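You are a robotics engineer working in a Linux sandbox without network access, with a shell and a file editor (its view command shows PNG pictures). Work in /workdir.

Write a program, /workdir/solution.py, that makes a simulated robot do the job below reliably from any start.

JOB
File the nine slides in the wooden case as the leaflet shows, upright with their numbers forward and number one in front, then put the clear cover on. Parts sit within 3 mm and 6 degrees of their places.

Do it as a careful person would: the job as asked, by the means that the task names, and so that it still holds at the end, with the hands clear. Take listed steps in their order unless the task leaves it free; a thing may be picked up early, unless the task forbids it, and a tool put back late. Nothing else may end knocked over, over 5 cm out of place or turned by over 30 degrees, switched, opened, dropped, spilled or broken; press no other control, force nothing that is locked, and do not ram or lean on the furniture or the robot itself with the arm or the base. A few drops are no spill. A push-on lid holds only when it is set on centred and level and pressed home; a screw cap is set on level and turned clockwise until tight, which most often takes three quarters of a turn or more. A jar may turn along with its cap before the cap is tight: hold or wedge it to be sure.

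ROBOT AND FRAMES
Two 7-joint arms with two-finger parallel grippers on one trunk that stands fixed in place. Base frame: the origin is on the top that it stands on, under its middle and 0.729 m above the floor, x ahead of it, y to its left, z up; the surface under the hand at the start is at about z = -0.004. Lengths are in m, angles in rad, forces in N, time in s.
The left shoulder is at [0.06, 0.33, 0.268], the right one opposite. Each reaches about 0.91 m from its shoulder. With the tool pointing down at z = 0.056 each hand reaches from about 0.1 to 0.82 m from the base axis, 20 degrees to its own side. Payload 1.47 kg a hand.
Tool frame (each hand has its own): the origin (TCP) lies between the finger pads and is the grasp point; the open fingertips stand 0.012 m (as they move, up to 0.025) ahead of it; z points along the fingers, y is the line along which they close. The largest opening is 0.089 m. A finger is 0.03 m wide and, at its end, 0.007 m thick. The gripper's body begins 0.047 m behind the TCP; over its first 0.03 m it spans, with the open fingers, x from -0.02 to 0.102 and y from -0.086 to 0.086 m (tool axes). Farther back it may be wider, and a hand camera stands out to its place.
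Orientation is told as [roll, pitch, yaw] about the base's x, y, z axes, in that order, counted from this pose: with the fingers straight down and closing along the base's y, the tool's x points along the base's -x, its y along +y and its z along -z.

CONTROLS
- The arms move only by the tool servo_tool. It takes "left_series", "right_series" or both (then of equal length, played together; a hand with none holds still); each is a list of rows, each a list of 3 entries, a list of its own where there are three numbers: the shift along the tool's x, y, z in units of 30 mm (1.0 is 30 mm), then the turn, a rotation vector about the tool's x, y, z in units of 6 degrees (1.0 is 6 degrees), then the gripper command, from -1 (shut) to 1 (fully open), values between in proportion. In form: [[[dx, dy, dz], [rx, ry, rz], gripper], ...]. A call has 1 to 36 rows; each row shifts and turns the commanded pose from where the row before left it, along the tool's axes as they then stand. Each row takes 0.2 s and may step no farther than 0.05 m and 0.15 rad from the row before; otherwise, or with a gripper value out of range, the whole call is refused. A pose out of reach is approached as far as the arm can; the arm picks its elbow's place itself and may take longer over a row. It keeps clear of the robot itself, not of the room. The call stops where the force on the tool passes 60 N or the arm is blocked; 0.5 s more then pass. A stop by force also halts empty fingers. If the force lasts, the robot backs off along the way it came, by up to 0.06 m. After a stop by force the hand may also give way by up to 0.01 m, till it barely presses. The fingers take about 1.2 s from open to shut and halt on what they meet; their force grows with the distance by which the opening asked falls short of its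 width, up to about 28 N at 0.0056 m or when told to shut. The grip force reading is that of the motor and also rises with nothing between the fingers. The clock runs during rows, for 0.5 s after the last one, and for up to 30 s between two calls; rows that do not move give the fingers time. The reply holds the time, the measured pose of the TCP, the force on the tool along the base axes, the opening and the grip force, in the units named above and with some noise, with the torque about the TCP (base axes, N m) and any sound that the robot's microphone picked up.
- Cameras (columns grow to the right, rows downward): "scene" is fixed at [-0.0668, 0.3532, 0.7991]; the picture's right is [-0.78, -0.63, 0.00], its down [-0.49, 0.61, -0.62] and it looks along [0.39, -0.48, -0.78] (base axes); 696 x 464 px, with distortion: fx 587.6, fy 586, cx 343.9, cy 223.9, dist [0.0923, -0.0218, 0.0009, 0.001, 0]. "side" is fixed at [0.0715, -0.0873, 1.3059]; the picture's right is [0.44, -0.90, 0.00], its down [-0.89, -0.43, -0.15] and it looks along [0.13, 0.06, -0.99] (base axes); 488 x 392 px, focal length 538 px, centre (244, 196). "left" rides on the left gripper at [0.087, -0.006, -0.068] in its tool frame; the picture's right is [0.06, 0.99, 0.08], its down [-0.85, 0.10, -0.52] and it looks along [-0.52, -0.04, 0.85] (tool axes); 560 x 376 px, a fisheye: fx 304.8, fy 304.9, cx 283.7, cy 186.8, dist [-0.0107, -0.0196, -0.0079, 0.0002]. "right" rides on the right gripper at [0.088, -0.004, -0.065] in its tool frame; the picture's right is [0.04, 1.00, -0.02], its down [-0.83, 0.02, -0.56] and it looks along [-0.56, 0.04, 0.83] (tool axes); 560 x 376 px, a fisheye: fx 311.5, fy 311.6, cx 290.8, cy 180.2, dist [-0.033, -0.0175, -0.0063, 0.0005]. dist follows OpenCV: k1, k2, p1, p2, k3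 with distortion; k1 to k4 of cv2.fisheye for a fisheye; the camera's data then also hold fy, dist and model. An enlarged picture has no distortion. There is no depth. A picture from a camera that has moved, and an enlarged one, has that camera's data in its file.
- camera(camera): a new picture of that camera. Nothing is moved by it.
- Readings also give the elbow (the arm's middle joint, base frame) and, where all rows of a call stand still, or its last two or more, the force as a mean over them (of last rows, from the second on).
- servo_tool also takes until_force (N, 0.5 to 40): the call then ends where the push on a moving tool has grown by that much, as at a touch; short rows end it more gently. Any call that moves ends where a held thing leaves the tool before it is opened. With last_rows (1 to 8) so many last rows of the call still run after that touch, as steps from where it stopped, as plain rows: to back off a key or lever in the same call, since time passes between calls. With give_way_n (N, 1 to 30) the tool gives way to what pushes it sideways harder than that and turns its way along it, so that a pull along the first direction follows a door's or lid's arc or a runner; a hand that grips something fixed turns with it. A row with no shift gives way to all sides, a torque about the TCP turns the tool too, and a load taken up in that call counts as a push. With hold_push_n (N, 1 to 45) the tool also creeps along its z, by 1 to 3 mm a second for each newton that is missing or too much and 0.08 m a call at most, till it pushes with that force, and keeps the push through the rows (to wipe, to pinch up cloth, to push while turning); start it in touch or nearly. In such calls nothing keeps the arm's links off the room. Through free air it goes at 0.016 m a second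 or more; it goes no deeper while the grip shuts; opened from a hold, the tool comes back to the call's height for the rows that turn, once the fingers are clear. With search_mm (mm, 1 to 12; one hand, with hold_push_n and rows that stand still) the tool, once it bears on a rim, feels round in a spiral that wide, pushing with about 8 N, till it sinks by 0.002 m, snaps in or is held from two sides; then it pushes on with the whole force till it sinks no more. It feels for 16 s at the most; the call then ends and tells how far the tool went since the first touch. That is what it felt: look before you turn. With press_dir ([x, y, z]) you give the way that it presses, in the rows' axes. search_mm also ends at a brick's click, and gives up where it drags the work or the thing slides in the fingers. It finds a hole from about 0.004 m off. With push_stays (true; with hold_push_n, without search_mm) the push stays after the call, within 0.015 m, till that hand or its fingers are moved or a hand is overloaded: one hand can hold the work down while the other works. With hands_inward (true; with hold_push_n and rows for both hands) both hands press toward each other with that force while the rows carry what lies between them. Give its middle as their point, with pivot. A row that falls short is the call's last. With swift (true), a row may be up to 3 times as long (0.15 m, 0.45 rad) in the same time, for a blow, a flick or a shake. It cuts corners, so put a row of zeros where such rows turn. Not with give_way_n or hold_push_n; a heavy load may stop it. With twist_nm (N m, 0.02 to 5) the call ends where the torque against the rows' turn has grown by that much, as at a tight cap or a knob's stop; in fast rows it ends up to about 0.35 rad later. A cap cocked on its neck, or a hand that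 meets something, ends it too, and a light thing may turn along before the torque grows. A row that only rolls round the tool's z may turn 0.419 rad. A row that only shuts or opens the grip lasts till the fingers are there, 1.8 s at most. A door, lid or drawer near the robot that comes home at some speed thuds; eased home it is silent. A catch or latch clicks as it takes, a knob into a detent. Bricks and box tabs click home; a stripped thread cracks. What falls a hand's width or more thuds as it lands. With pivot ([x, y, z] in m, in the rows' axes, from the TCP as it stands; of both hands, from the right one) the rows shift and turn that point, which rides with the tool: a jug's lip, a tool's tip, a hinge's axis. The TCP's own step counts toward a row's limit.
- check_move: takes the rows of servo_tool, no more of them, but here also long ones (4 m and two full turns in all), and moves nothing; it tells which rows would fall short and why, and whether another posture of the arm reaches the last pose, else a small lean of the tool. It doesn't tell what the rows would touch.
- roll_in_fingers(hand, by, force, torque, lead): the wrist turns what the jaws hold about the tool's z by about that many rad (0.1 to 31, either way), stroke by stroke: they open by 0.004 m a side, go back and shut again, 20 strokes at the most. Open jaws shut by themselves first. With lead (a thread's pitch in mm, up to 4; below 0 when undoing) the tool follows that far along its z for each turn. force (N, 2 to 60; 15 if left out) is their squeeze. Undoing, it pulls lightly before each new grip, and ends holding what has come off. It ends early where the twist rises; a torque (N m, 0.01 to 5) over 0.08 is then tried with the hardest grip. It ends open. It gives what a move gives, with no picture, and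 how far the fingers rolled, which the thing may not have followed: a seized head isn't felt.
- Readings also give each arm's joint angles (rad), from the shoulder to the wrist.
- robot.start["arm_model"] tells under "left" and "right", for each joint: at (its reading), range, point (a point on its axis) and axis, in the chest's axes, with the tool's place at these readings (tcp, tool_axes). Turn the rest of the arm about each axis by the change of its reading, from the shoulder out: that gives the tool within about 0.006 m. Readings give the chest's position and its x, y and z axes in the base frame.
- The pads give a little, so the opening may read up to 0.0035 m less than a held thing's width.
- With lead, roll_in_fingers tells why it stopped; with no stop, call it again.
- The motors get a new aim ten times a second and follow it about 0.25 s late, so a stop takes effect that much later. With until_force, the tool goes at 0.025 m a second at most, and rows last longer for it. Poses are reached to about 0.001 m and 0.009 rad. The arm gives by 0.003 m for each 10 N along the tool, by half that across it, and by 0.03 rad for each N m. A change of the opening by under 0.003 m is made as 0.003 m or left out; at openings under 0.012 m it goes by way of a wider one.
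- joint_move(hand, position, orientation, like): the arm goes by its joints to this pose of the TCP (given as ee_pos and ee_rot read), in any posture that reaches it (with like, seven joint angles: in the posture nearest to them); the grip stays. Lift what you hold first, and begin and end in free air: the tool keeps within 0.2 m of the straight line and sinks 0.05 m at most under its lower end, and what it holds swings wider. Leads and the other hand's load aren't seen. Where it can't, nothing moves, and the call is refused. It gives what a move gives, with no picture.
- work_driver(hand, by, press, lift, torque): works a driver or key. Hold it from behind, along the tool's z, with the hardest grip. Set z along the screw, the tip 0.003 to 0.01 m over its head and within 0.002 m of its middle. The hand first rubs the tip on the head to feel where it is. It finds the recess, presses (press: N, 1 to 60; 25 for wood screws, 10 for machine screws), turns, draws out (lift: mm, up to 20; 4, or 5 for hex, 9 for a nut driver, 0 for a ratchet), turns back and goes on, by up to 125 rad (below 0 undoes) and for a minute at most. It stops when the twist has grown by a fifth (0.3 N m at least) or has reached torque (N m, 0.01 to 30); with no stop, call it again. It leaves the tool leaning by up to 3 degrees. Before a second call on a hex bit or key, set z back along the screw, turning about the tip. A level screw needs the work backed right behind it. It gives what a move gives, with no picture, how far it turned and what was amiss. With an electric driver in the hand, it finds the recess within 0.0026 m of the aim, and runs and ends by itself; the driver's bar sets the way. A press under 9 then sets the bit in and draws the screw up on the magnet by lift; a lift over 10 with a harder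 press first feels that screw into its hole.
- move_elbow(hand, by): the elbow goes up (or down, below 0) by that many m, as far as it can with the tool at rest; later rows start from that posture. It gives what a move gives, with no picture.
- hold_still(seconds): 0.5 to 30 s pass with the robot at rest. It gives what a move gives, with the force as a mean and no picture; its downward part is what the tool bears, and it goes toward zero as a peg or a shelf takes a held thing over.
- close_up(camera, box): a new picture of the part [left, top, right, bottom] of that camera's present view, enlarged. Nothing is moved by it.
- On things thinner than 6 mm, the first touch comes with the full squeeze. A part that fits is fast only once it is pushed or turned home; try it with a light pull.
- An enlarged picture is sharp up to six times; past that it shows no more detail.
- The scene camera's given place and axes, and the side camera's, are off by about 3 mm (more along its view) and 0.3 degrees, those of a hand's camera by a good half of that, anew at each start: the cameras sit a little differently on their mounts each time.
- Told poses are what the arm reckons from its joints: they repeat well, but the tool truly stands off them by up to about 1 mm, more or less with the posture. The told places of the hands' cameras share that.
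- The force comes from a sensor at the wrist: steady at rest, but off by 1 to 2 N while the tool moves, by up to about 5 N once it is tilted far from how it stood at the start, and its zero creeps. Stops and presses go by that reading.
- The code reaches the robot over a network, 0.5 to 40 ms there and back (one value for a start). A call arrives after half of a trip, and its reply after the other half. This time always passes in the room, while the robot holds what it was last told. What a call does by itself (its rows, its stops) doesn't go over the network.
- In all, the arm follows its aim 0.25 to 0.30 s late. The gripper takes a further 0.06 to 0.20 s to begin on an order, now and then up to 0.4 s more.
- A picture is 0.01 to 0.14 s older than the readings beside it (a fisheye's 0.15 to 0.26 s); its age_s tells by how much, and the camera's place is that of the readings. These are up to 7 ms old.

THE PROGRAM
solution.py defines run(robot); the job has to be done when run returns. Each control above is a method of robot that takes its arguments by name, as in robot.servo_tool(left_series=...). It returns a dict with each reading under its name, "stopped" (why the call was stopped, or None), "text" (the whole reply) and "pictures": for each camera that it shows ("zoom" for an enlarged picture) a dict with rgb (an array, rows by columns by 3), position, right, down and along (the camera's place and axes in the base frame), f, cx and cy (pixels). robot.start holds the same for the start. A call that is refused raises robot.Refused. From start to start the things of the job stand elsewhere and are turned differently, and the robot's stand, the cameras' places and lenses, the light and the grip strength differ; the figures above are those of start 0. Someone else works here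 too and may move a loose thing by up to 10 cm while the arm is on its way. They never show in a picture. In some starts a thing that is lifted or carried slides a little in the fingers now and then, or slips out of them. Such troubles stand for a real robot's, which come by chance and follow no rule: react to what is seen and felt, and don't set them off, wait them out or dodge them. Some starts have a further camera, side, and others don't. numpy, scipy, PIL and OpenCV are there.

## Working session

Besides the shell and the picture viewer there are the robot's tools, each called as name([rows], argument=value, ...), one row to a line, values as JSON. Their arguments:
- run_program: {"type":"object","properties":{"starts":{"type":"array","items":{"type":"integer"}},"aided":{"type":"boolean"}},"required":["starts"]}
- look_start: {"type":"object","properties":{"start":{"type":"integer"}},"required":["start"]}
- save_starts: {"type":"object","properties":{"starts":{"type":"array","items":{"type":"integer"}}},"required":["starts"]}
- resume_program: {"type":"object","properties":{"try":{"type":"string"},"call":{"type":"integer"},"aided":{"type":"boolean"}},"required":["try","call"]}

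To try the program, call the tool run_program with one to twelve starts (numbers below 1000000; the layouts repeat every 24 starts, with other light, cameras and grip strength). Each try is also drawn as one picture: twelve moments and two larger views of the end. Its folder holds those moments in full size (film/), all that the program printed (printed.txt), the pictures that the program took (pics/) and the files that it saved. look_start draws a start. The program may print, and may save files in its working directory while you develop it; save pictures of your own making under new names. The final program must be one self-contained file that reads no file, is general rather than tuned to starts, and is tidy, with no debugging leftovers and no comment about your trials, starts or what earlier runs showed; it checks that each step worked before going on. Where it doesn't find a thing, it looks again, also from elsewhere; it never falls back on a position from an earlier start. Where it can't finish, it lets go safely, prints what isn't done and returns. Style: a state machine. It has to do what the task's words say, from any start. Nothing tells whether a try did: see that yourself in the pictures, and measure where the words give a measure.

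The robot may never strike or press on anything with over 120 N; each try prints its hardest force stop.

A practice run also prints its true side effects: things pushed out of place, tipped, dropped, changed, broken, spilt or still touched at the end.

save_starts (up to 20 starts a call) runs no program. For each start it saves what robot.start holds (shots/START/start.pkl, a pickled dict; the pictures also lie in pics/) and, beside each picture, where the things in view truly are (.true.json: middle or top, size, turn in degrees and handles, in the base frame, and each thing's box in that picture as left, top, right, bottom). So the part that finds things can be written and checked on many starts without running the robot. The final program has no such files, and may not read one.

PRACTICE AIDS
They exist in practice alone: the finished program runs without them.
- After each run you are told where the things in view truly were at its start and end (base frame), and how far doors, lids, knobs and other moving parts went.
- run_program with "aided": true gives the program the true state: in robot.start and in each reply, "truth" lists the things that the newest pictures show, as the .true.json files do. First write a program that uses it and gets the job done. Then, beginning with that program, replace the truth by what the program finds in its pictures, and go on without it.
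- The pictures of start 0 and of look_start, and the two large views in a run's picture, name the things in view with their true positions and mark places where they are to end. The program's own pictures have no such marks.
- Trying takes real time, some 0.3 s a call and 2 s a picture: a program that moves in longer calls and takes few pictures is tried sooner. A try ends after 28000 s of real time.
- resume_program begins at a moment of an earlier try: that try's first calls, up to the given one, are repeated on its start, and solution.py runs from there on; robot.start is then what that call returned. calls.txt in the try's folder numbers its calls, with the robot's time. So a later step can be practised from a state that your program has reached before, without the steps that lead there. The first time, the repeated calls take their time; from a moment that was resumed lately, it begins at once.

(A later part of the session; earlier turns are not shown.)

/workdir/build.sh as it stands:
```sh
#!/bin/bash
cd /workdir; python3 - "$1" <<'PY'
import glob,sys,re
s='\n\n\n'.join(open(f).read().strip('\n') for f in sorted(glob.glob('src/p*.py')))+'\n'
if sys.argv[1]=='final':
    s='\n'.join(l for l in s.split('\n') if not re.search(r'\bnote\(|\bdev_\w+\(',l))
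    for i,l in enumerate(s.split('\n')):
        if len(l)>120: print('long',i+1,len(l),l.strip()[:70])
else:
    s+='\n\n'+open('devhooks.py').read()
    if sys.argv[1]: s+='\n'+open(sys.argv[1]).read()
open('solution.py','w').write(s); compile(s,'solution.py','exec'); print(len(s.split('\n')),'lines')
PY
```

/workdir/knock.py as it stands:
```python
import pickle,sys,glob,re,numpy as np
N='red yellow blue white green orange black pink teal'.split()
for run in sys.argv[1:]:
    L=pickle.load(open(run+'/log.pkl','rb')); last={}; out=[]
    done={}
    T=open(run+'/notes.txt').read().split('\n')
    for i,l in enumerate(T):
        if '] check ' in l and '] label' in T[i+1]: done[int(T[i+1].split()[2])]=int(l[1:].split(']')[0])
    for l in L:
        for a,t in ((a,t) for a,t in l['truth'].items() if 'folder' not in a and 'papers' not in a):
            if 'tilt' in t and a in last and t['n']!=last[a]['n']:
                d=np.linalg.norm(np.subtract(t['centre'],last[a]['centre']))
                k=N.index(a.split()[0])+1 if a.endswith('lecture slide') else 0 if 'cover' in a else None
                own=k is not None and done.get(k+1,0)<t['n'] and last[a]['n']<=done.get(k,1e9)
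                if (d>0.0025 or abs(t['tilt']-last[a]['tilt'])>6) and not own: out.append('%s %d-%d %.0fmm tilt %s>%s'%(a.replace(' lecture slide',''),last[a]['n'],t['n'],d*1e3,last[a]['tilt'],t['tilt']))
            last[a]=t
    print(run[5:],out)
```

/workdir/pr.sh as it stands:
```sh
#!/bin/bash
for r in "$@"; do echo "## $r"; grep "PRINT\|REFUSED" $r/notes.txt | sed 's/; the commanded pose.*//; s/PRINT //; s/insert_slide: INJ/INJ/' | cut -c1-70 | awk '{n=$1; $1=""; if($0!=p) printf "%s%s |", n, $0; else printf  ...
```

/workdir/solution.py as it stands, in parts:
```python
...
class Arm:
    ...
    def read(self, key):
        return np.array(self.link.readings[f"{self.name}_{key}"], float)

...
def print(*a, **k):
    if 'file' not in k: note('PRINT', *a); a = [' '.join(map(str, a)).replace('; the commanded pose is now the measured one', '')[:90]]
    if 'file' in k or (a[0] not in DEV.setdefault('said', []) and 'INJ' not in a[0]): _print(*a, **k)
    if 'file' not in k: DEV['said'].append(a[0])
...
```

```bash
cd /workdir && for r in runs/026_start1 runs/026_start4 runs/026_start15; do ./pr.sh $r | fold -w 230; done; python3 knock.py runs/026_*
```

```text
## runs/026_start1
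[103] INJ 9 0.8 |[175] take_slide: the fingers did not get hold of it |[186] take_slide: it is no longer where it was |[220] take_slide: the fingers did not get hold of it |[239][269][301][335][371][405][437][469][501][538][559][5
76][595][612][631][648][669][687][708][727][744][763][782][799][820][837][858][860] Not done: these slides are not filed: 1 2 3 4 5 6 7 8 9 |[860] Not done: the cover is not on the case. |

## runs/026_start4
[141] INJ 9 0.6 |[230] take_slide: INJ lift 8 27 |[382] take_slide: stopped in row 6 (left hand): the held thing left th |[443] insert_slide: stopped in row 5 (left hand): the held thing left |[535] take_slide: INJ lift 3 16 |[622
] INJ 2 0.7 |[660] hand_over: stopped (left hand): the held thing left the tool |[745] take_slide: stopped in row 6 (left hand): the held thing left th |[780] INJ 1 0.4 |[869] put_cover: INJ cover 0.9 |[998] take_cover: it is no l
onger where it was |[1126][1239][1365][1478][1604][1732][1772][1881][1897] Not done: the cover is not on the case. |

## runs/026_start15
[120] take_slide: INJ lift 9 26 |[179] take_slide: INJ lift None 26 |[305] take_slide: INJ lift 8 17 |[421] INJ 6 0.5 |[457] take_slide: stopped in row 5 (left hand): the held thing left th |[527] take_slide: INJ lift 5 29 |[615] 
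INJ 4 0.6 |[698] take_slide: INJ lift 3 19 |[736] hand_over: stopped (left hand): the held thing left the tool |[845] take_slide: INJ lift 2 19 |[867] read_slide: no grip reaches it |[968] put_cover: INJ cover 0.3 |

026_start1 ['lecture slide leaflet 168-180 8mm tilt 0>0']
026_start15 ['pink 111-125 17mm tilt 0>75', 'pink 170-186 8mm tilt 75>72', 'red 728-743 32mm tilt 0>76', 'lecture slide leaflet 861-864 4mm tilt 0>0']
026_start4 []
026_start9 []
```

```bash
cd /workdir && ./build.sh final && cp solution.py final_026.py && cp -r src src_026 && grep -n "note(\|dev_\|truth\|open(" solution.py; python3 - <<'E'
import ast,re
s=open('/workdir/solution.py').read()
t=ast.parse(s)
names=set()
for n in ast.walk(t):
    if isinstance(n,(ast.FunctionDef,ast.ClassDef)): names.add(n.name)
    if isinstance(n,(ast.Import,ast.ImportFrom)):
        for a in n.names: names.add((a.asname or a.name).split('.')[0])
for n in t.body:
    if isinstance(n,ast.Assign):
        for x in ast.walk(n.targets[0]):
            if isinstance(x,ast.Name): names.add(x.id)
for n in sorted(names):
    if len(re.findall(r'\b'+re.escape(n)+r'\b',s))<2: print('unused',n)
E
```

```text
1807 lines
unused __matmul__
```

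run_program(starts=[104,105,106,107,108,109,110,111,112,113])

```text
start 104: the program ran to its end; ended at 621 s after 450 calls; force stops 0; side effects: none; picture: runs/027_start104/film.png
truly, at the start (base frame, m): wooden slide case middle [0.291, -0.024, 0.017], turned -87.0 degrees; red lecture slide middle [0.294, 0.159, 0.024], turned 91.0 degrees; yellow lecture slide middle [0.321, -0.238, 0.024], turned -81.0 degrees; blue lecture slide middle [0.367, 0.079, 0.024], turned 86.0 degrees; white lecture slide middle [0.232, 0.145, 0.024], turned -92.0 degrees; green lecture slide middle [0.301, 0.062, 0.024], turned -90.0 degrees; orange lecture slide middle [0.349, 0.155, 0.024], turned 93.0 degrees; black lecture slide middle [0.235, 0.073, 0.024], turned 81.0 degrees; pink lecture slide middle [0.343, -0.249, 0.024], turned -104.0 degrees; teal lecture slide middle [0.22, -0.235, 0.024], turned 84.0 degrees; clear slide cover middle [0.297, -0.155, 0.026], turned 97.0 degrees; lecture slide leaflet middle [0.522, -0.043, 0.127], turned -86.0 degrees; slide sorting board middle [0.293, -0.047, 0.003], turned -87.0 degrees; blue folder middle [0.585, -0.43, 0.246], turned -87.0 degrees; stack of papers middle [0.586, -0.427, 0.231], turned -88.0 degrees; black folder middle [0.587, -0.425, 0.218], turned -88.0 degrees
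truly, at the end (base frame, m): wooden slide case middle [0.291, -0.024, 0.017], turned -87.0 degrees; red lecture slide middle [0.224, -0.028, 0.034], turned -87.0 degrees; yellow lecture slide middle [0.241, -0.027, 0.034], turned -87.0 degrees; blue lecture slide middle [0.258, -0.025, 0.034], turned -87.0 degrees; white lecture slide middle [0.275, -0.024, 0.034], turned -87.0 degrees; green lecture slide middle [0.291, -0.024, 0.034], turned -87.0 degrees; orange lecture slide middle [0.308, -0.023, 0.034], turned -88.0 degrees; black lecture slide middle [0.325, -0.023, 0.034], turned -87.0 degrees; pink lecture slide middle [0.342, -0.022, 0.034], turned -87.0 degrees; teal lecture slide middle [0.359, -0.021, 0.034], turned -87.0 degrees; clear slide cover middle [0.292, -0.024, 0.05], turned 93.0 degrees; blue folder middle [0.585, -0.43, 0.246], turned -87.0 degrees; stack of papers middle [0.586, -0.427, 0.231], turned -88.0 degrees; black folder middle [0.587, -0.425, 0.218], turned -88.0 degrees; stack of papers middle [0.586, -0.426, 0.205], turned -89.0 degrees; black folder middle [0.585, -0.425, 0.192], turned -89.0 degrees
truly, parts that move: radio aerial turns from 0 (shut) to 115 (open) degrees: -0 at the start, -0 to -0 on the way, -0 at the end; radio tuning dial turns from 0 (shut) to 280 (open) degrees: 35 at the start, 35 to 35 on the way, 35 at the end; disc player play key slides from 0 (shut) to 2 (open) mm: -0 at the start, -0 to -0 on the way, -0 at the end
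take_cover: it is no longer where it was

start 105: the program ran to its end; ended at 722 s after 521 calls; force stops 0; side effects: none; picture: runs/027_start105/film.png
truly, at the start (base frame, m): wooden slide case middle [0.302, 0.025, 0.023], turned -85.0 degrees; red lecture slide middle [0.36, 0.132, 0.03], turned 95.0 degrees; yellow lecture slide middle [0.225, 0.119, 0.03], turned -85.0 degrees; blue lecture slide middle [0.352, 0.213, 0.03], turned 95.0 degrees; white lecture slide middle [0.292, 0.126, 0.03], turned -85.0 degrees; green lecture slide middle [0.237, -0.213, 0.03], turned -80.0 degrees; orange lecture slide middle [0.206, 0.197, 0.03], turned 90.0 degrees; black lecture slide middle [0.285, 0.207, 0.03], turned -85.0 degrees; pink lecture slide middle [0.342, -0.184, 0.03], turned -99.0 degrees; teal lecture slide middle [0.39, -0.186, 0.03], turned -85.0 degrees; clear slide cover middle [0.313, -0.094, 0.032], turned 95.0 degrees; lecture slide leaflet middle [0.572, -0.018, 0.132], turned -84.0 degrees; slide sorting board middle [0.304, 0.001, 0.008], turned -85.0 degrees; pocket diary middle [0.346, 0.347, 0.007], turned -64.0 degrees; disc player play key middle [0.575, 0.269, 0.04], slid to -0.0 (shut 0.0, open 0.002); stack of papers middle [0.622, -0.401, 0.235], turned -84.0 degrees
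truly, at the end (base frame, m): wooden slide case middle [0.302, 0.025, 0.023], turned -85.0 degrees; red lecture slide middle [0.232, 0.018, 0.04], turned -85.0 degrees; yellow lecture slide middle [0.25, 0.019, 0.04], turned -85.0 degrees; blue lecture slide middle [0.267, 0.021, 0.04], turned -85.0 degrees; white lecture slide middle [0.285, 0.024, 0.04], turned -85.0 degrees; green lecture slide middle [0.302, 0.024, 0.04], turned -84.0 degrees; orange lecture slide middle [0.319, 0.026, 0.04], turned -85.0 degrees; black lecture slide middle [0.336, 0.028, 0.04], turned -84.0 degrees; pink lecture slide middle [0.353, 0.03, 0.04], turned -85.0 degrees; teal lecture slide middle [0.371, 0.032, 0.04], turned -85.0 degrees; clear slide cover middle [0.301, 0.024, 0.057], turned 95.0 degrees; blue folder middle [0.622, -0.404, 0.248], turned -83.0 degrees; stack of papers middle [0.622, -0.401, 0.235], turned -84.0 degrees; black folder middle [0.623, -0.399, 0.222], turned -84.0 degrees; stack of papers middle [0.622, -0.401, 0.209], turned -86.0 degrees; black folder middle [0.622, -0.399, 0.196], turned -85.0 degrees
truly, parts that move: disc player play key slides from 0 (shut) to 2 (open) mm: -0 at the start, -0 to -0 on the way, -0 at the end; radio aerial tip slides from 0 (shut) to 170 (open) mm: 0 at the start, 0 to 0 on the way, 0 at the end; radio aerial turns from 0 (shut) to 115 (open) degrees: -0 at the start, -0 to -0 on the way, -0 at the end
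take_slide: stopped in row 5 (right hand): the held thing left the tool; the commanded pose is now the measured one
insert_slide: stopped in row 5 (left hand): the held thing left the tool; the commanded pose is now the measured one

start 106: the program ran to its end; ended at 665 s after 472 calls; force stops 0; side effects: none; picture: runs/027_start106/film.png
truly, at the start (base frame, m): wooden slide case middle [0.29, -0.081, 0.021], turned -96.0 degrees; red lecture slide middle [0.251, -0.311, 0.028], turned 85.0 degrees; yellow lecture slide middle [0.317, -0.283, 0.028], turned -82.0 degrees; blue lecture slide middle [0.249, 0.023, 0.028], turned -95.0 degrees; white lecture slide middle [0.362, 0.093, 0.028], turned 90.0 degrees; green lecture slide middle [0.285, 0.103, 0.028], turned -105.0 degrees; orange lecture slide middle [0.313, 0.031, 0.028], turned -91.0 degrees; black lecture slide middle [0.218, -0.291, 0.028], turned 85.0 degrees; pink lecture slide middle [0.256, 0.098, 0.028], turned 83.0 degrees; teal lecture slide middle [0.366, 0.011, 0.028], turned 84.0 degrees; clear slide cover middle [0.288, -0.198, 0.03], turned 99.0 degrees; lecture slide leaflet middle [0.531, -0.169, 0.131], turned -93.0 degrees; black folder middle [0.543, -0.543, 0.233], turned -96.0 degrees; stack of papers middle [0.541, -0.545, 0.246], turned -95.0 degrees; stack of papers middle [0.541, -0.544, 0.219], turned -97.0 degrees; blue folder middle [0.54, -0.547, 0.259], turned -95.0 degrees
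truly, at the end (base frame, m): wooden slide case middle [0.29, -0.081, 0.021], turned -96.0 degrees; red lecture slide middle [0.222, -0.074, 0.039], turned -96.0 degrees; yellow lecture slide middle [0.239, -0.075, 0.039], turned -96.0 degrees; blue lecture slide middle [0.256, -0.078, 0.039], turned -96.0 degrees; white lecture slide middle [0.274, -0.079, 0.039], turned -96.0 degrees; green lecture slide middle [0.289, -0.081, 0.039], turned -96.0 degrees; orange lecture slide middle [0.307, -0.083, 0.039], turned -96.0 degrees; black lecture slide middle [0.324, -0.085, 0.039], turned -96.0 degrees; pink lecture slide middle [0.341, -0.086, 0.039], turned -96.0 degrees; teal lecture slide middle [0.358, -0.087, 0.039], turned -96.0 degrees; clear slide cover middle [0.29, -0.081, 0.055], turned 84.0 degrees; blue folder middle [0.54, -0.547, 0.259], turned -95.0 degrees; stack of papers middle [0.541, -0.545, 0.246], turned -95.0 degrees; black folder middle [0.543, -0.543, 0.233], turned -96.0 degrees; stack of papers middle [0.541, -0.544, 0.219], turned -97.0 degrees; black folder middle [0.541, -0.543, 0.206], turned -96.0 degrees
truly, parts that move: radio aerial turns from 0 (shut) to 115 (open) degrees: -0 at the start, -0 to -0 on the way, -0 at the end; radio tuning dial turns from 0 (shut) to 280 (open) degrees: 35 at the start, 35 to 35 on the way, 35 at the end; disc player play key slides from 0 (shut) to 2 (open) mm: -0 at the start, -0 to -0 on the way, -0 at the end; radio volume dial turns from 0 (shut) to 240 (open) degrees: 0 at the start, 0 to 0 on the way, 0 at the end
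insert_slide: stopped in row 5 (left hand): the held thing left the tool; the commanded pose is now the measured one

start 107: the program ran to its end; ended at 558 s after 415 calls; force stops 0; side effects: none; picture: runs/027_start107/film.png
truly, at the start (base frame, m): 
truly, at the end (base frame, m): wooden slide case middle [0.293, 0.002, 0.022], turned -87.0 degrees; red lecture slide middle [0.225, -0.002, 0.039], turned -87.0 degrees; yellow lecture slide middle [0.242, 0.0, 0.039], turned -87.0 degrees; blue lecture slide middle [0.258, 0.0, 0.039], turned -87.0 degrees; white lecture slide middle [0.275, 0.001, 0.039], turned -87.0 degrees; green lecture slide middle [0.293, 0.002, 0.039], turned -87.0 degrees; orange lecture slide middle [0.31, 0.002, 0.039], turned -87.0 degrees; black lecture slide middle [0.327, 0.003, 0.039], turned -87.0 degrees; pink lecture slide middle [0.344, 0.005, 0.039], turned -87.0 degrees; teal lecture slide middle [0.361, 0.006, 0.039], turned -87.0 degrees; clear slide cover middle [0.292, 0.001, 0.055], turned 93.0 degrees; blue folder middle [0.592, -0.396, 0.262], turned -88.0 degrees; stack of papers middle [0.59, -0.393, 0.246], turned -89.0 degrees; black folder middle [0.587, -0.391, 0.233], turned -89.0 degrees; stack of papers middle [0.585, -0.395, 0.219], turned -90.0 degrees; black folder middle [0.596, -0.392, 0.206], turned -89.0 degrees
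truly, parts that move: radio aerial tip slides from 0 (shut) to 170 (open) mm: 0 at the start, 0 to 0 on the way, 0 at the end; disc player play key slides from 0 (shut) to 2 (open) mm: -0 at the start, -0 to -0 on the way, -0 at the end

start 108: the program ran to its end; ended at 572 s after 417 calls; force stops 0; side effects: none; picture: runs/027_start108/film.png
truly, at the start (base frame, m): wooden slide case middle [0.319, -0.032, 0.015], turned 108.0 degrees; red lecture slide middle [0.379, 0.149, 0.022], turned -82.0 degrees; yellow lecture slide middle [0.225, 0.144, 0.022], turned 95.0 degrees; blue lecture slide middle [0.321, -0.232, 0.022], turned 95.0 degrees; white lecture slide middle [0.296, 0.072, 0.022], turned 95.0 degrees; green lecture slide middle [0.395, -0.205, 0.022], turned 96.0 degrees; orange lecture slide middle [0.221, 0.078, 0.022], turned -87.0 degrees; black lecture slide middle [0.265, -0.217, 0.022], turned -74.0 degrees; pink lecture slide middle [0.31, 0.135, 0.022], turned 112.0 degrees; teal lecture slide middle [0.382, 0.069, 0.022], turned -92.0 degrees; clear slide cover middle [0.327, -0.133, 0.023], turned 99.0 degrees; lecture slide leaflet middle [0.582, -0.071, 0.125], turned -85.0 degrees; pocket diary middle [0.4, 0.359, 0.001], turned -78.0 degrees; disc player play key middle [0.596, 0.237, 0.033], slid to -0.0 (shut 0.0, open 0.002); slide sorting board middle [0.306, -0.048, 0.001], turned -85.0 degrees; folded glasses middle [0.635, 0.361, 0.056], turned -55.0 degrees
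truly, at the end (base frame, m): wooden slide case middle [0.319, -0.032, 0.015], turned 108.0 degrees; red lecture slide middle [0.383, -0.012, 0.032], turned 107.0 degrees; yellow lecture slide middle [0.367, -0.017, 0.032], turned 108.0 degrees; blue lecture slide middle [0.352, -0.022, 0.032], turned 108.0 degrees; white lecture slide middle [0.336, -0.027, 0.032], turned 108.0 degrees; green lecture slide middle [0.32, -0.032, 0.032], turned 108.0 degrees; orange lecture slide middle [0.304, -0.036, 0.032], turned 108.0 degrees; black lecture slide middle [0.288, -0.042, 0.032], turned 107.0 degrees; pink lecture slide middle [0.272, -0.046, 0.032], turned 108.0 degrees; teal lecture slide middle [0.256, -0.052, 0.032], turned 108.0 degrees; clear slide cover middle [0.319, -0.032, 0.047], turned 108.0 degrees; blue folder middle [0.636, -0.436, 0.251], turned -84.0 degrees; stack of papers middle [0.636, -0.433, 0.238], turned -85.0 degrees; black folder middle [0.637, -0.431, 0.226], turned -85.0 degrees; stack of papers middle [0.636, -0.433, 0.213], turned -86.0 degrees; black folder middle [0.636, -0.431, 0.199], turned -86.0 degrees
truly, parts that move: disc player play key slides from 0 (shut) to 2 (open) mm: -0 at the start, -0 to -0 on the way, -0 at the end; radio aerial tip slides from 0 (shut) to 170 (open) mm: 0 at the start, 0 to 0 on the way, 0 at the end; radio aerial turns from 0 (shut) to 115 (open) degrees: -0 at the start, -0 to -0 on the way, -0 at the end; radio tuning dial turns from 0 (shut) to 280 (open) degrees: 35 at the start, 35 to 35 on the way, 35 at the end

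start 109: the program ran to its end; ended at 672 s after 465 calls; force stops 0; side effects: none; picture: runs/027_start109/film.png
truly, at the start (base frame, m): wooden slide case middle [0.294, 0.06, 0.014], turned -95.0 degrees; red lecture slide middle [0.322, -0.165, 0.021], turned -89.0 degrees; yellow lecture slide middle [0.322, 0.238, 0.021], turned 81.0 degrees; blue lecture slide middle [0.321, 0.147, 0.021], turned 79.0 degrees; white lecture slide middle [0.229, -0.137, 0.021], turned 70.0 degrees; green lecture slide middle [0.381, 0.137, 0.021], turned 79.0 degrees; orange lecture slide middle [0.231, 0.246, 0.021], turned 76.0 degrees; black lecture slide middle [0.36, 0.224, 0.021], turned 94.0 degrees; pink lecture slide middle [0.25, 0.148, 0.021], turned 87.0 degrees; teal lecture slide middle [0.274, -0.156, 0.021], turned -95.0 degrees; clear slide cover middle [0.295, -0.061, 0.022], turned 82.0 degrees; wide window handle middle [0.874, -0.177, 0.344], turned to 0.0 degrees (shut 0.0, open 90.0); black folder middle [0.541, -0.416, 0.223], turned -95.0 degrees; stack of papers middle [0.535, -0.416, 0.236], turned -95.0 degrees; blue folder middle [0.538, -0.42, 0.249], turned -94.0 degrees; sponge middle [0.673, -0.209, 0.007]
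truly, at the end (base frame, m): wooden slide case middle [0.294, 0.06, 0.014], turned -95.0 degrees; red lecture slide middle [0.225, 0.066, 0.031], turned -95.0 degrees; yellow lecture slide middle [0.243, 0.065, 0.031], turned -95.0 degrees; blue lecture slide middle [0.26, 0.064, 0.031], turned -95.0 degrees; white lecture slide middle [0.277, 0.062, 0.031], turned -95.0 degrees; green lecture slide middle [0.295, 0.06, 0.031], turned -95.0 degrees; orange lecture slide middle [0.312, 0.058, 0.031], turned -95.0 degrees; black lecture slide middle [0.329, 0.057, 0.031], turned -95.0 degrees; pink lecture slide middle [0.346, 0.056, 0.031], turned -95.0 degrees; teal lecture slide middle [0.364, 0.054, 0.031], turned -95.0 degrees; clear slide cover middle [0.295, 0.06, 0.048], turned 85.0 degrees; blue folder middle [0.538, -0.42, 0.249], turned -94.0 degrees; stack of papers middle [0.535, -0.416, 0.236], turned -95.0 degrees; black folder middle [0.541, -0.416, 0.223], turned -95.0 degrees; stack of papers middle [0.536, -0.418, 0.209], turned -96.0 degrees; black folder middle [0.541, -0.416, 0.196], turned -95.0 degrees
truly, parts that move: wide window handle turns from 0 (shut) to 90 (open) degrees: 0 at the start, 0 to 0 on the way, 0 at the end

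start 110: the program ran to its end; ended at 558 s after 421 calls; force stops 0; side effects: none; picture: runs/027_start110/film.png
truly, at the start (base frame, m): wooden slide case middle [0.269, -0.123, 0.015], turned -93.0 degrees; red lecture slide middle [0.308, -0.348, 0.022], turned 98.0 degrees; yellow lecture slide middle [0.273, -0.328, 0.022], turned -77.0 degrees; blue lecture slide middle [0.26, -0.02, 0.022], turned 81.0 degrees; white lecture slide middle [0.214, -0.323, 0.022], turned -83.0 degrees; green lecture slide middle [0.231, 0.042, 0.022], turned 103.0 degrees; orange lecture slide middle [0.365, 0.046, 0.022], turned 84.0 degrees; black lecture slide middle [0.331, -0.007, 0.022], turned -99.0 degrees; pink lecture slide middle [0.22, -0.012, 0.022], turned 94.0 degrees; teal lecture slide middle [0.26, 0.051, 0.022], turned -102.0 degrees; clear slide cover middle [0.265, -0.223, 0.024], turned -96.0 degrees; blue folder middle [0.537, -0.588, 0.256], turned -92.0 degrees; stack of papers middle [0.536, -0.585, 0.238], turned -92.0 degrees; black folder middle [0.538, -0.583, 0.226], turned -93.0 degrees; stack of papers middle [0.536, -0.584, 0.213], turned -94.0 degrees; black folder middle [0.54, -0.583, 0.2], turned -93.0 degrees
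truly, at the end (base frame, m): wooden slide case middle [0.269, -0.122, 0.015], turned -93.0 degrees; red lecture slide middle [0.2, -0.119, 0.033], turned -93.0 degrees; yellow lecture slide middle [0.217, -0.119, 0.033], turned -93.0 degrees; blue lecture slide middle [0.234, -0.12, 0.033], turned -93.0 degrees; white lecture slide middle [0.252, -0.122, 0.033], turned -93.0 degrees; green lecture slide middle [0.268, -0.123, 0.033], turned -93.0 degrees; orange lecture slide middle [0.286, -0.123, 0.033], turned -93.0 degrees; black lecture slide middle [0.303, -0.124, 0.033], turned -93.0 degrees; pink lecture slide middle [0.32, -0.126, 0.033], turned -93.0 degrees; teal lecture slide middle [0.337, -0.127, 0.033], turned -93.0 degrees; clear slide cover middle [0.269, -0.122, 0.049], turned -93.0 degrees; blue folder middle [0.537, -0.588, 0.256], turned -92.0 degrees; stack of papers middle [0.536, -0.585, 0.238], turned -92.0 degrees; black folder middle [0.538, -0.583, 0.226], turned -93.0 degrees; stack of papers middle [0.536, -0.584, 0.213], turned -94.0 degrees; black folder middle [0.54, -0.583, 0.2], turned -93.0 degrees
truly, parts that move: disc player play key slides from 0 (shut) to 2 (open) mm: -0 at the start, -0 to -0 on the way, -0 at the end; radio volume dial turns from 0 (shut) to 240 (open) degrees: 0 at the start, 0 to 0 on the way, 0 at the end; radio power switch slides from 0 (shut) to 14 (open) mm: 0 at the start, 0 to 0 on the way, 0 at the end

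start 111: the program ran to its end; ended at 571 s after 410 calls; force stops 0; side effects: none; picture: runs/027_start111/film.png
truly, at the start (base frame, m): wooden slide case middle [0.314, -0.106, 0.013], turned -93.0 degrees; red lecture slide middle [0.37, -0.014, 0.02], turned 98.0 degrees; yellow lecture slide middle [0.39, -0.314, 0.02], turned 73.0 degrees; blue lecture slide middle [0.268, 0.086, 0.02], turned 93.0 degrees; white lecture slide middle [0.379, 0.081, 0.02], turned 82.0 degrees; green lecture slide middle [0.311, 0.014, 0.02], turned -103.0 degrees; orange lecture slide middle [0.338, 0.065, 0.02], turned 78.0 degrees; black lecture slide middle [0.252, -0.004, 0.02], turned -93.0 degrees; pink lecture slide middle [0.253, -0.319, 0.02], turned -93.0 degrees; teal lecture slide middle [0.287, -0.299, 0.02], turned -93.0 degrees; clear slide cover middle [0.318, -0.213, 0.022], turned 95.0 degrees; blue folder middle [0.573, -0.565, 0.245], turned -91.0 degrees; stack of papers middle [0.574, -0.562, 0.232], turned -92.0 degrees; black folder middle [0.575, -0.56, 0.219], turned -92.0 degrees; stack of papers middle [0.574, -0.562, 0.206], turned -94.0 degrees; black folder middle [0.574, -0.56, 0.193], turned -93.0 degrees
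truly, at the end (base frame, m): wooden slide case middle [0.314, -0.106, 0.013], turned -93.0 degrees; red lecture slide middle [0.246, -0.103, 0.03], turned -93.0 degrees; yellow lecture slide middle [0.263, -0.104, 0.03], turned -93.0 degrees; blue lecture slide middle [0.279, -0.105, 0.03], turned -93.0 degrees; white lecture slide middle [0.297, -0.105, 0.03], turned -93.0 degrees; green lecture slide middle [0.314, -0.106, 0.03], turned -93.0 degrees; orange lecture slide middle [0.331, -0.107, 0.03], turned -93.0 degrees; black lecture slide middle [0.348, -0.107, 0.03], turned -93.0 degrees; pink lecture slide middle [0.365, -0.108, 0.03], turned -93.0 degrees; teal lecture slide middle [0.383, -0.11, 0.03], turned -93.0 degrees; clear slide cover middle [0.314, -0.106, 0.046], turned 87.0 degrees; blue folder middle [0.573, -0.565, 0.245], turned -91.0 degrees; stack of papers middle [0.574, -0.562, 0.232], turned -92.0 degrees; black folder middle [0.575, -0.56, 0.219], turned -92.0 degrees; stack of papers middle [0.574, -0.562, 0.206], turned -94.0 degrees; black folder middle [0.574, -0.56, 0.193], turned -93.0 degrees
truly, parts that move: disc player play key slides from 0 (shut) to 2 (open) mm: -0 at the start, -0 to -0 on the way, -0 at the end; radio volume dial turns from 0 (shut) to 240 (open) degrees: 0 at the start, 0 to 0 on the way, 0 at the end; radio power switch slides from 0 (shut) to 14 (open) mm: 0 at the start, 0 to 0 on the way, 0 at the end

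start 112: the program ran to its end; ended at 640 s after 462 calls; force stops 0; side effects: none; picture: runs/027_start112/film.png
truly, at the start (base frame, m): wooden slide case middle [0.271, -0.047, 0.014], turned -97.0 degrees; red lecture slide middle [0.273, -0.26, 0.02], turned 96.0 degrees; yellow lecture slide middle [0.285, 0.115, 0.02], turned 81.0 degrees; blue lecture slide middle [0.271, 0.044, 0.02], turned 87.0 degrees; white lecture slide middle [0.3, -0.268, 0.02], turned 71.0 degrees; green lecture slide middle [0.171, -0.258, 0.02], turned 95.0 degrees; orange lecture slide middle [0.209, 0.126, 0.02], turned 87.0 degrees; black lecture slide middle [0.351, 0.111, 0.02], turned 75.0 degrees; pink lecture slide middle [0.205, 0.047, 0.02], turned -93.0 degrees; teal lecture slide middle [0.321, 0.031, 0.02], turned -90.0 degrees; clear slide cover middle [0.266, -0.183, 0.022], turned 102.0 degrees; lecture slide leaflet middle [0.518, -0.142, 0.124], turned -91.0 degrees; pocket diary middle [0.406, 0.221, -0.001], turned -109.0 degrees; blue folder middle [0.513, -0.524, 0.25], turned -94.0 degrees; stack of papers middle [0.514, -0.521, 0.237], turned -95.0 degrees; black folder middle [0.515, -0.519, 0.223], turned -95.0 degrees
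truly, at the end (base frame, m): wooden slide case middle [0.271, -0.047, 0.014], turned -97.0 degrees; red lecture slide middle [0.204, -0.039, 0.031], turned -97.0 degrees; yellow lecture slide middle [0.221, -0.04, 0.031], turned -97.0 degrees; blue lecture slide middle [0.237, -0.043, 0.031], turned -97.0 degrees; white lecture slide middle [0.255, -0.044, 0.031], turned -97.0 degrees; green lecture slide middle [0.271, -0.047, 0.031], turned -97.0 degrees; orange lecture slide middle [0.288, -0.048, 0.031], turned -97.0 degrees; black lecture slide middle [0.305, -0.05, 0.031], turned -97.0 degrees; pink lecture slide middle [0.321, -0.053, 0.031], turned -97.0 degrees; teal lecture slide middle [0.339, -0.055, 0.031], turned -97.0 degrees; clear slide cover middle [0.271, -0.046, 0.047], turned 83.0 degrees; blue folder middle [0.513, -0.524, 0.25], turned -94.0 degrees; stack of papers middle [0.514, -0.521, 0.237], turned -95.0 degrees; black folder middle [0.515, -0.519, 0.223], turned -95.0 degrees; stack of papers middle [0.512, -0.521, 0.211], turned -96.0 degrees; black folder middle [0.514, -0.52, 0.197], turned -96.0 degrees
truly, parts that move: radio aerial tip slides from 0 (shut) to 170 (open) mm: 0 at the start, 0 to 0 on the way, 0 at the end; radio aerial turns from 0 (shut) to 115 (open) degrees: -0 at the start, -0 to -0 on the way, -0 at the end; radio tuning dial turns from 0 (shut) to 280 (open) degrees: 35 at the start, 35 to 35 on the way, 35 at the end; radio volume dial turns from 0 (shut) to 240 (open) degrees: 0 at the start, 0 to 0 on the way, 0 at the end; disc player play key slides from 0 (shut) to 2 (open) mm: -0 at the start, -0 to -0 on the way, -0 at the end
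take_slide: stopped in row 5 (left hand): the held thing left the tool; the commanded pose is now the measured one

start 113: the program ran to its end; ended at 1976 s after 1159 calls; force stops 0; side effects: wj slide black was dropped, not set down; picture: runs/027_start113/film.png
truly, at the start (base frame, m): wooden slide case middle [0.263, -0.012, 0.014], turned -88.0 degrees; red lecture slide middle [0.191, 0.167, 0.02], turned -88.0 degrees; yellow lecture slide middle [0.351, -0.212, 0.02], turned -79.0 degrees; blue lecture slide middle [0.27, -0.227, 0.02], turned -88.0 degrees; white lecture slide middle [0.273, 0.07, 0.02], turned -85.0 degrees; green lecture slide middle [0.193, 0.086, 0.02], turned 92.0 degrees; orange lecture slide middle [0.273, 0.161, 0.02], turned 99.0 degrees; black lecture slide middle [0.313, 0.086, 0.02], turned -82.0 degrees; pink lecture slide middle [0.301, 0.163, 0.02], turned -102.0 degrees; teal lecture slide middle [0.215, -0.216, 0.02], turned 104.0 degrees; clear slide cover middle [0.276, -0.121, 0.022], turned -87.0 degrees; lecture slide leaflet middle [0.52, -0.047, 0.123], turned -91.0 degrees; disc player play key middle [0.569, 0.234, 0.031], slid to -0.0 (shut 0.0, open 0.002); pocket diary middle [0.368, 0.306, -0.002], turned -89.0 degrees; slide sorting board middle [0.264, -0.036, -0.001], turned -88.0 degrees; folded glasses middle [0.614, 0.355, 0.051], turned -58.0 degrees
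truly, at the end (base frame, m): wooden slide case middle [0.263, -0.014, 0.014], turned -89.0 degrees; red lecture slide middle [0.191, 0.167, 0.02], turned -88.0 degrees; yellow lecture slide middle [0.351, -0.213, 0.02], turned -79.0 degrees; blue lecture slide middle [0.27, -0.227, 0.02], turned -88.0 degrees; white lecture slide middle [0.246, -0.014, 0.031], turned -89.0 degrees; green lecture slide middle [0.193, 0.086, 0.02], turned 92.0 degrees; orange lecture slide middle [0.273, 0.16, 0.02], turned 99.0 degrees; black lecture slide middle [0.394, 0.016, -0.008], turned -162.0 degrees; pink lecture slide middle [0.315, -0.014, 0.031], turned -89.0 degrees; teal lecture slide middle [0.332, -0.014, 0.031], turned -89.0 degrees; clear slide cover middle [0.276, -0.122, 0.022], turned -87.0 degrees; blue folder middle [0.573, -0.44, 0.251], turned -87.0 degrees; stack of papers middle [0.573, -0.438, 0.238], turned -88.0 degrees; black folder middle [0.564, -0.434, 0.226], turned -89.0 degrees; stack of papers middle [0.567, -0.439, 0.213], turned -88.0 degrees; black folder middle [0.573, -0.436, 0.2], turned -88.0 degrees
truly, parts that move: disc player play key slides from 0 (shut) to 2 (open) mm: -0 at the start, -0 to -0 on the way, -0 at the end; radio aerial tip slides from 0 (shut) to 170 (open) mm: 0 at the start, 0 to 0 on the way, 0 at the end; radio aerial turns from 0 (shut) to 115 (open) degrees: -0 at the start, -0 to -0 on the way, -0 at the end; radio tuning dial turns from 0 (shut) to 280 (open) degrees: 35 at the start, 35 to 35 on the way, 35 at the end
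take_slide: stopped in row 5 (left hand): the held thing left the tool; the commanded pose is now the measured one
take_slide: the fingers did not get hold of it
take_slide: the fingers did not get hold of it
hand_over: stopped in row 15 (right hand): the held thing left the tool; the commanded pose is now the measured one
take_slide: the fingers did not get hold of it
take_slide: the fingers did not get hold of it
take_slide: the fingers did not get hold of it
take_slide: the fingers did not get hold of it
take_slide: the fingers did not get hold of it
take_slide: the fingers did not get hold of it
take_slide: the fingers did not get hold of it
take_slide: the fingers did not get hold of it
take_slide: the fingers did not get hold of it
take_slide: the fingers did not get hold of it
take_slide: the fingers did not get hold of it
take_slide: the fingers did not get hold of it
take_slide: the fingers did not get hold of it
take_slide: the fingers did not get hold of it
take_slide: the fingers did not get hold of it
take_slide: the fingers did not get hold of it
take_slide: no grip reaches it
take_slide: the fingers did not get hold of it
take_slide: the fingers did not get hold of it
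take_slide: the fingers did not get hold of it
take_slide: the fingers did not get hold of it
take_slide: the fingers did not get hold of it
take_slide: the fingers did not get hold of it
take_slide: the fingers did not get hold of it
take_slide: the fingers did not get hold of it
take_slide: the fingers did not get hold of it
take_slide: the fingers did not get hold of it
Not done: these slides are not filed: 1 2 3 5 6 7
Not done: the cover is not on the case.
```

View /workdir/runs/027_start113/film.png

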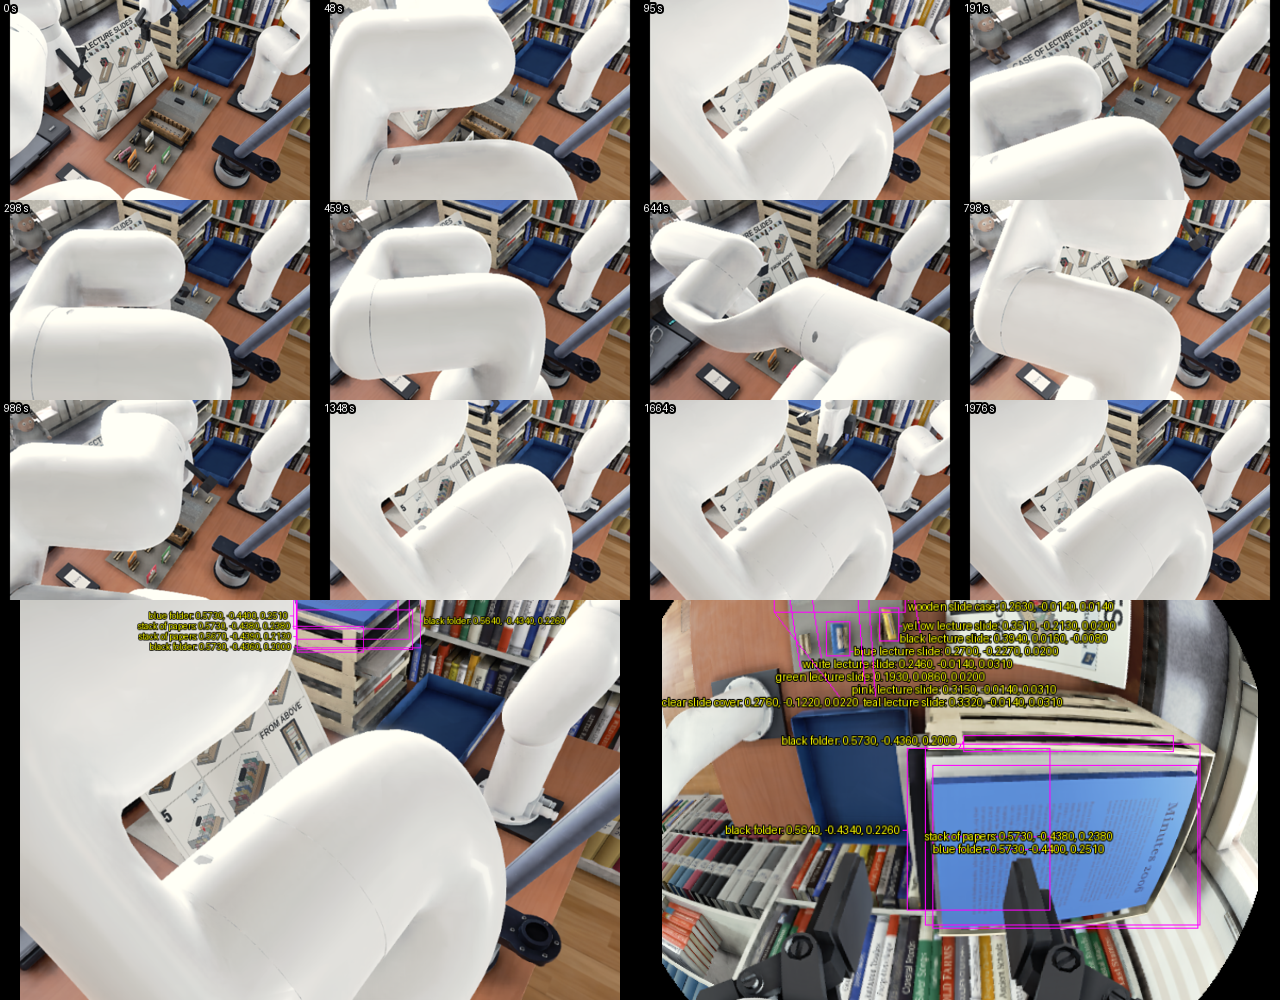

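```bash
cd /workdir && ls runs/027_start113 | head; ls runs/027_start113/pics | wc -l; head -c 1500 runs/027_start113/calls.txt; cat src/p6_grip.py
```

```text
calls.txt
film
film.png
pics
printed.txt
solution.py
428
1 0.0 s camera
2 0.1 s camera
3 1.4 s servo_tool
4 3.1 s joint_move
5 5.3 s servo_tool
6 6.8 s joint_move
7 8.1 s servo_tool
8 9.1 s hold_still
9 9.1 s camera
10 11.4 s close_up
11 14.2 s servo_tool
12 15.3 s hold_still
13 15.3 s close_up
14 17.5 s servo_tool
15 18.5 s hold_still
16 18.5 s close_up
17 19.7 s servo_tool
18 25.5 s joint_move
19 26.7 s servo_tool
20 27.7 s hold_still
21 27.7 s close_up
22 31.1 s servo_tool
23 32.1 s hold_still
24 32.1 s close_up
25 33.6 s servo_tool
26 36.4 s joint_move
27 37.5 s servo_tool
28 38.6 s hold_still
29 38.6 s close_up
30 41.3 s servo_tool
31 42.3 s hold_still
32 42.3 s close_up
33 44.9 s servo_tool
34 48.3 s joint_move
35 49.7 s servo_tool
36 50.7 s hold_still
37 50.7 s close_up
38 51.9 s servo_tool
39 55.6 s joint_move
40 57.2 s servo_tool
41 58.2 s hold_still
42 58.2 s close_up
43 61.3 s servo_tool
44 63.1 s joint_move
45 66.5 s servo_tool
46 67.5 s hold_still
47 67.5 s close_up
48 69.7 s servo_tool
49 70.8 s hold_still
50 70.8 s close_up
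51 72.0 s servo_tool
52 78.0 s joint_move
53 79.1 s servo_tool
54 80.1 s hold_still
55 80.1 s close_up
56 83.5 s servo_tool
57 84.6 s hold_still
58 84.6 s close_up
59 86.0 s servo_tool
60 88.8 s joint_move
61 90.0 s servo_tool
62 91.0 s hold_still
63 91.0 s close_up
64 93.6 s servo_tool
65 94.7 s hold_still
66 94.7 s close_up
67 97.2 s servo_tool
68 100.7 s joint_move
69 102.0 s servo_tool
70 103.0 s hold_still
71 103.0 s close_up
72 104.2 s servo_tool
73 108.0 s joint_move
74 109.5 s servo_tool
7# ---------------------------------------------------------------- grips

class Grip:
    """A way to hold a thing: the fingertips' pose in its frame, the width between them and how far they enclose it."""

    def __init__(self, tips, width, depth, cost, play=9 * MM):
        self.tool = tips @ Pose([0, 0, -fingertip(width)])
        self.width, self.opening, self.depth, self.cost = width, width + play, depth, cost

    @property
    def leaves_top_free(self):
        return 1.0 < lean_of(self.tool) < 2.2

    @property
    def faces_camera(self):
        return abs(self.tool.R[0, 0]) > 0.5

    def on(self, pose):
        return pose.rigid() @ self.tool

    def thing(self, tool, scale):
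        return tool @ self.tool.inverse() @ Pose(np.zeros(3), scale=scale)

    def slid_to(self, tool):
        grip = copy.copy(self)
        grip.tool = tool
        return grip


def slide_grips(scale):
    """Grips on the faces from each edge, and grips across two edges from many angles."""
    thick, half, _ = SLIDE * scale
    grips = []
    for quarter, camera in itertools.product(range(4), (0, np.pi)):
        rolled = Pose(np.zeros(3), turn([quarter * np.pi / 2, 0, 0]))
        for depth, offset in itertools.product((18, 11, 6), (0, -12, 12, -24, 24)):
            tips = Pose([0, offset * MM, half - depth * MM], tool_axes(camera + np.pi / 2))
            grips.append(Grip(rolled @ tips, 2 * thick, depth * MM, 0.04 * (18 - depth) + 0.015 * abs(offset)))
        for angle, offset in itertools.product((0, -15, 15, -30, 30, -75, 75, -90, 90), (0, -8, 8, -16, 16, -24, 24)):
            axes = turn([0, np.radians(angle), 0]) @ tool_axes(camera)
            if abs(angle) > 45:
                tips = Pose(UP * offset * MM + axes[:, 2] * MM, axes)
            elif abs(offset) < 10:
                tips = Pose(UP * 10 * MM, axes) @ Pose([offset * MM, 0, MM])
            else:
                continue
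            cost = 0.6 + 0.01 * abs(offset) + 0.3 * (abs(offset) > 20) + 0.15 * (quarter % 2)
            grips.append(Grip(rolled @ tips, 2 * half, 18 * MM, cost))
    return grips


def cover_grips(scale):
    """Deep grips across the cover's sides, and grips on its knob."""
    grips = []
    for quarter in range(4):
        axes, cost = tool_axes(quarter * np.pi / 2), (0, 0.4, 0.1, 0.4)[quarter]
        knob = 2 * KNOB[1][1 - quarter % 2] * scale
        grips.append(Grip(Pose(UP * 1.5 * MM, axes), knob, 12 * MM, cost + 0.5, play=14 * MM))
        if quarter % 2 == 0:
            grips.append(Grip(Pose(-UP * 28 * MM, axes), 2 * COVER_BODY[1][1] * scale, 28 * MM, cost, play=12 * MM))
    return grips


def case_solids(case):
    """The case as an obstacle. Its tops are set low, since a guarded touch from above does no harm."""
    low = case.shifted(-UP * 2.5 * MM)
    sides = [Box(low.turned(UP * side), CASE_BODY[0] * [1, -0.8, 0], CASE_BODY[1]) for side in (0, np.pi)]
    return case_walls(low) + sides + [Box(low, *PLINTH), Box(low, CASE_BODY[0], vec(*CASE_BODY[1][:2], FLOOR))]


def meeting_poses(giver, given, taken, middle):
    """Poses of a slide in the air at which each hand comes from its own side and from above."""
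    a, b = given.tool.R[:, 2], taken.tool.R[:, 2]
    if a @ b < -0.9:
        return
    across, up = unit(b - a) * giver.side, -unit(a + b)
    level = np.array([np.cross(across, up), across, up])
    for height, x, yaw, roll in itertools.product((0.13, 0.2), (0.33, 0.38), (0, 0.4, -0.4), (0, 0.25, -0.25)):
        yield Pose([x, np.clip(middle[1], -0.05, 0.1), middle[2] + height], turn_z(yaw) @ turn([roll, 0, 0]) @ level)
```

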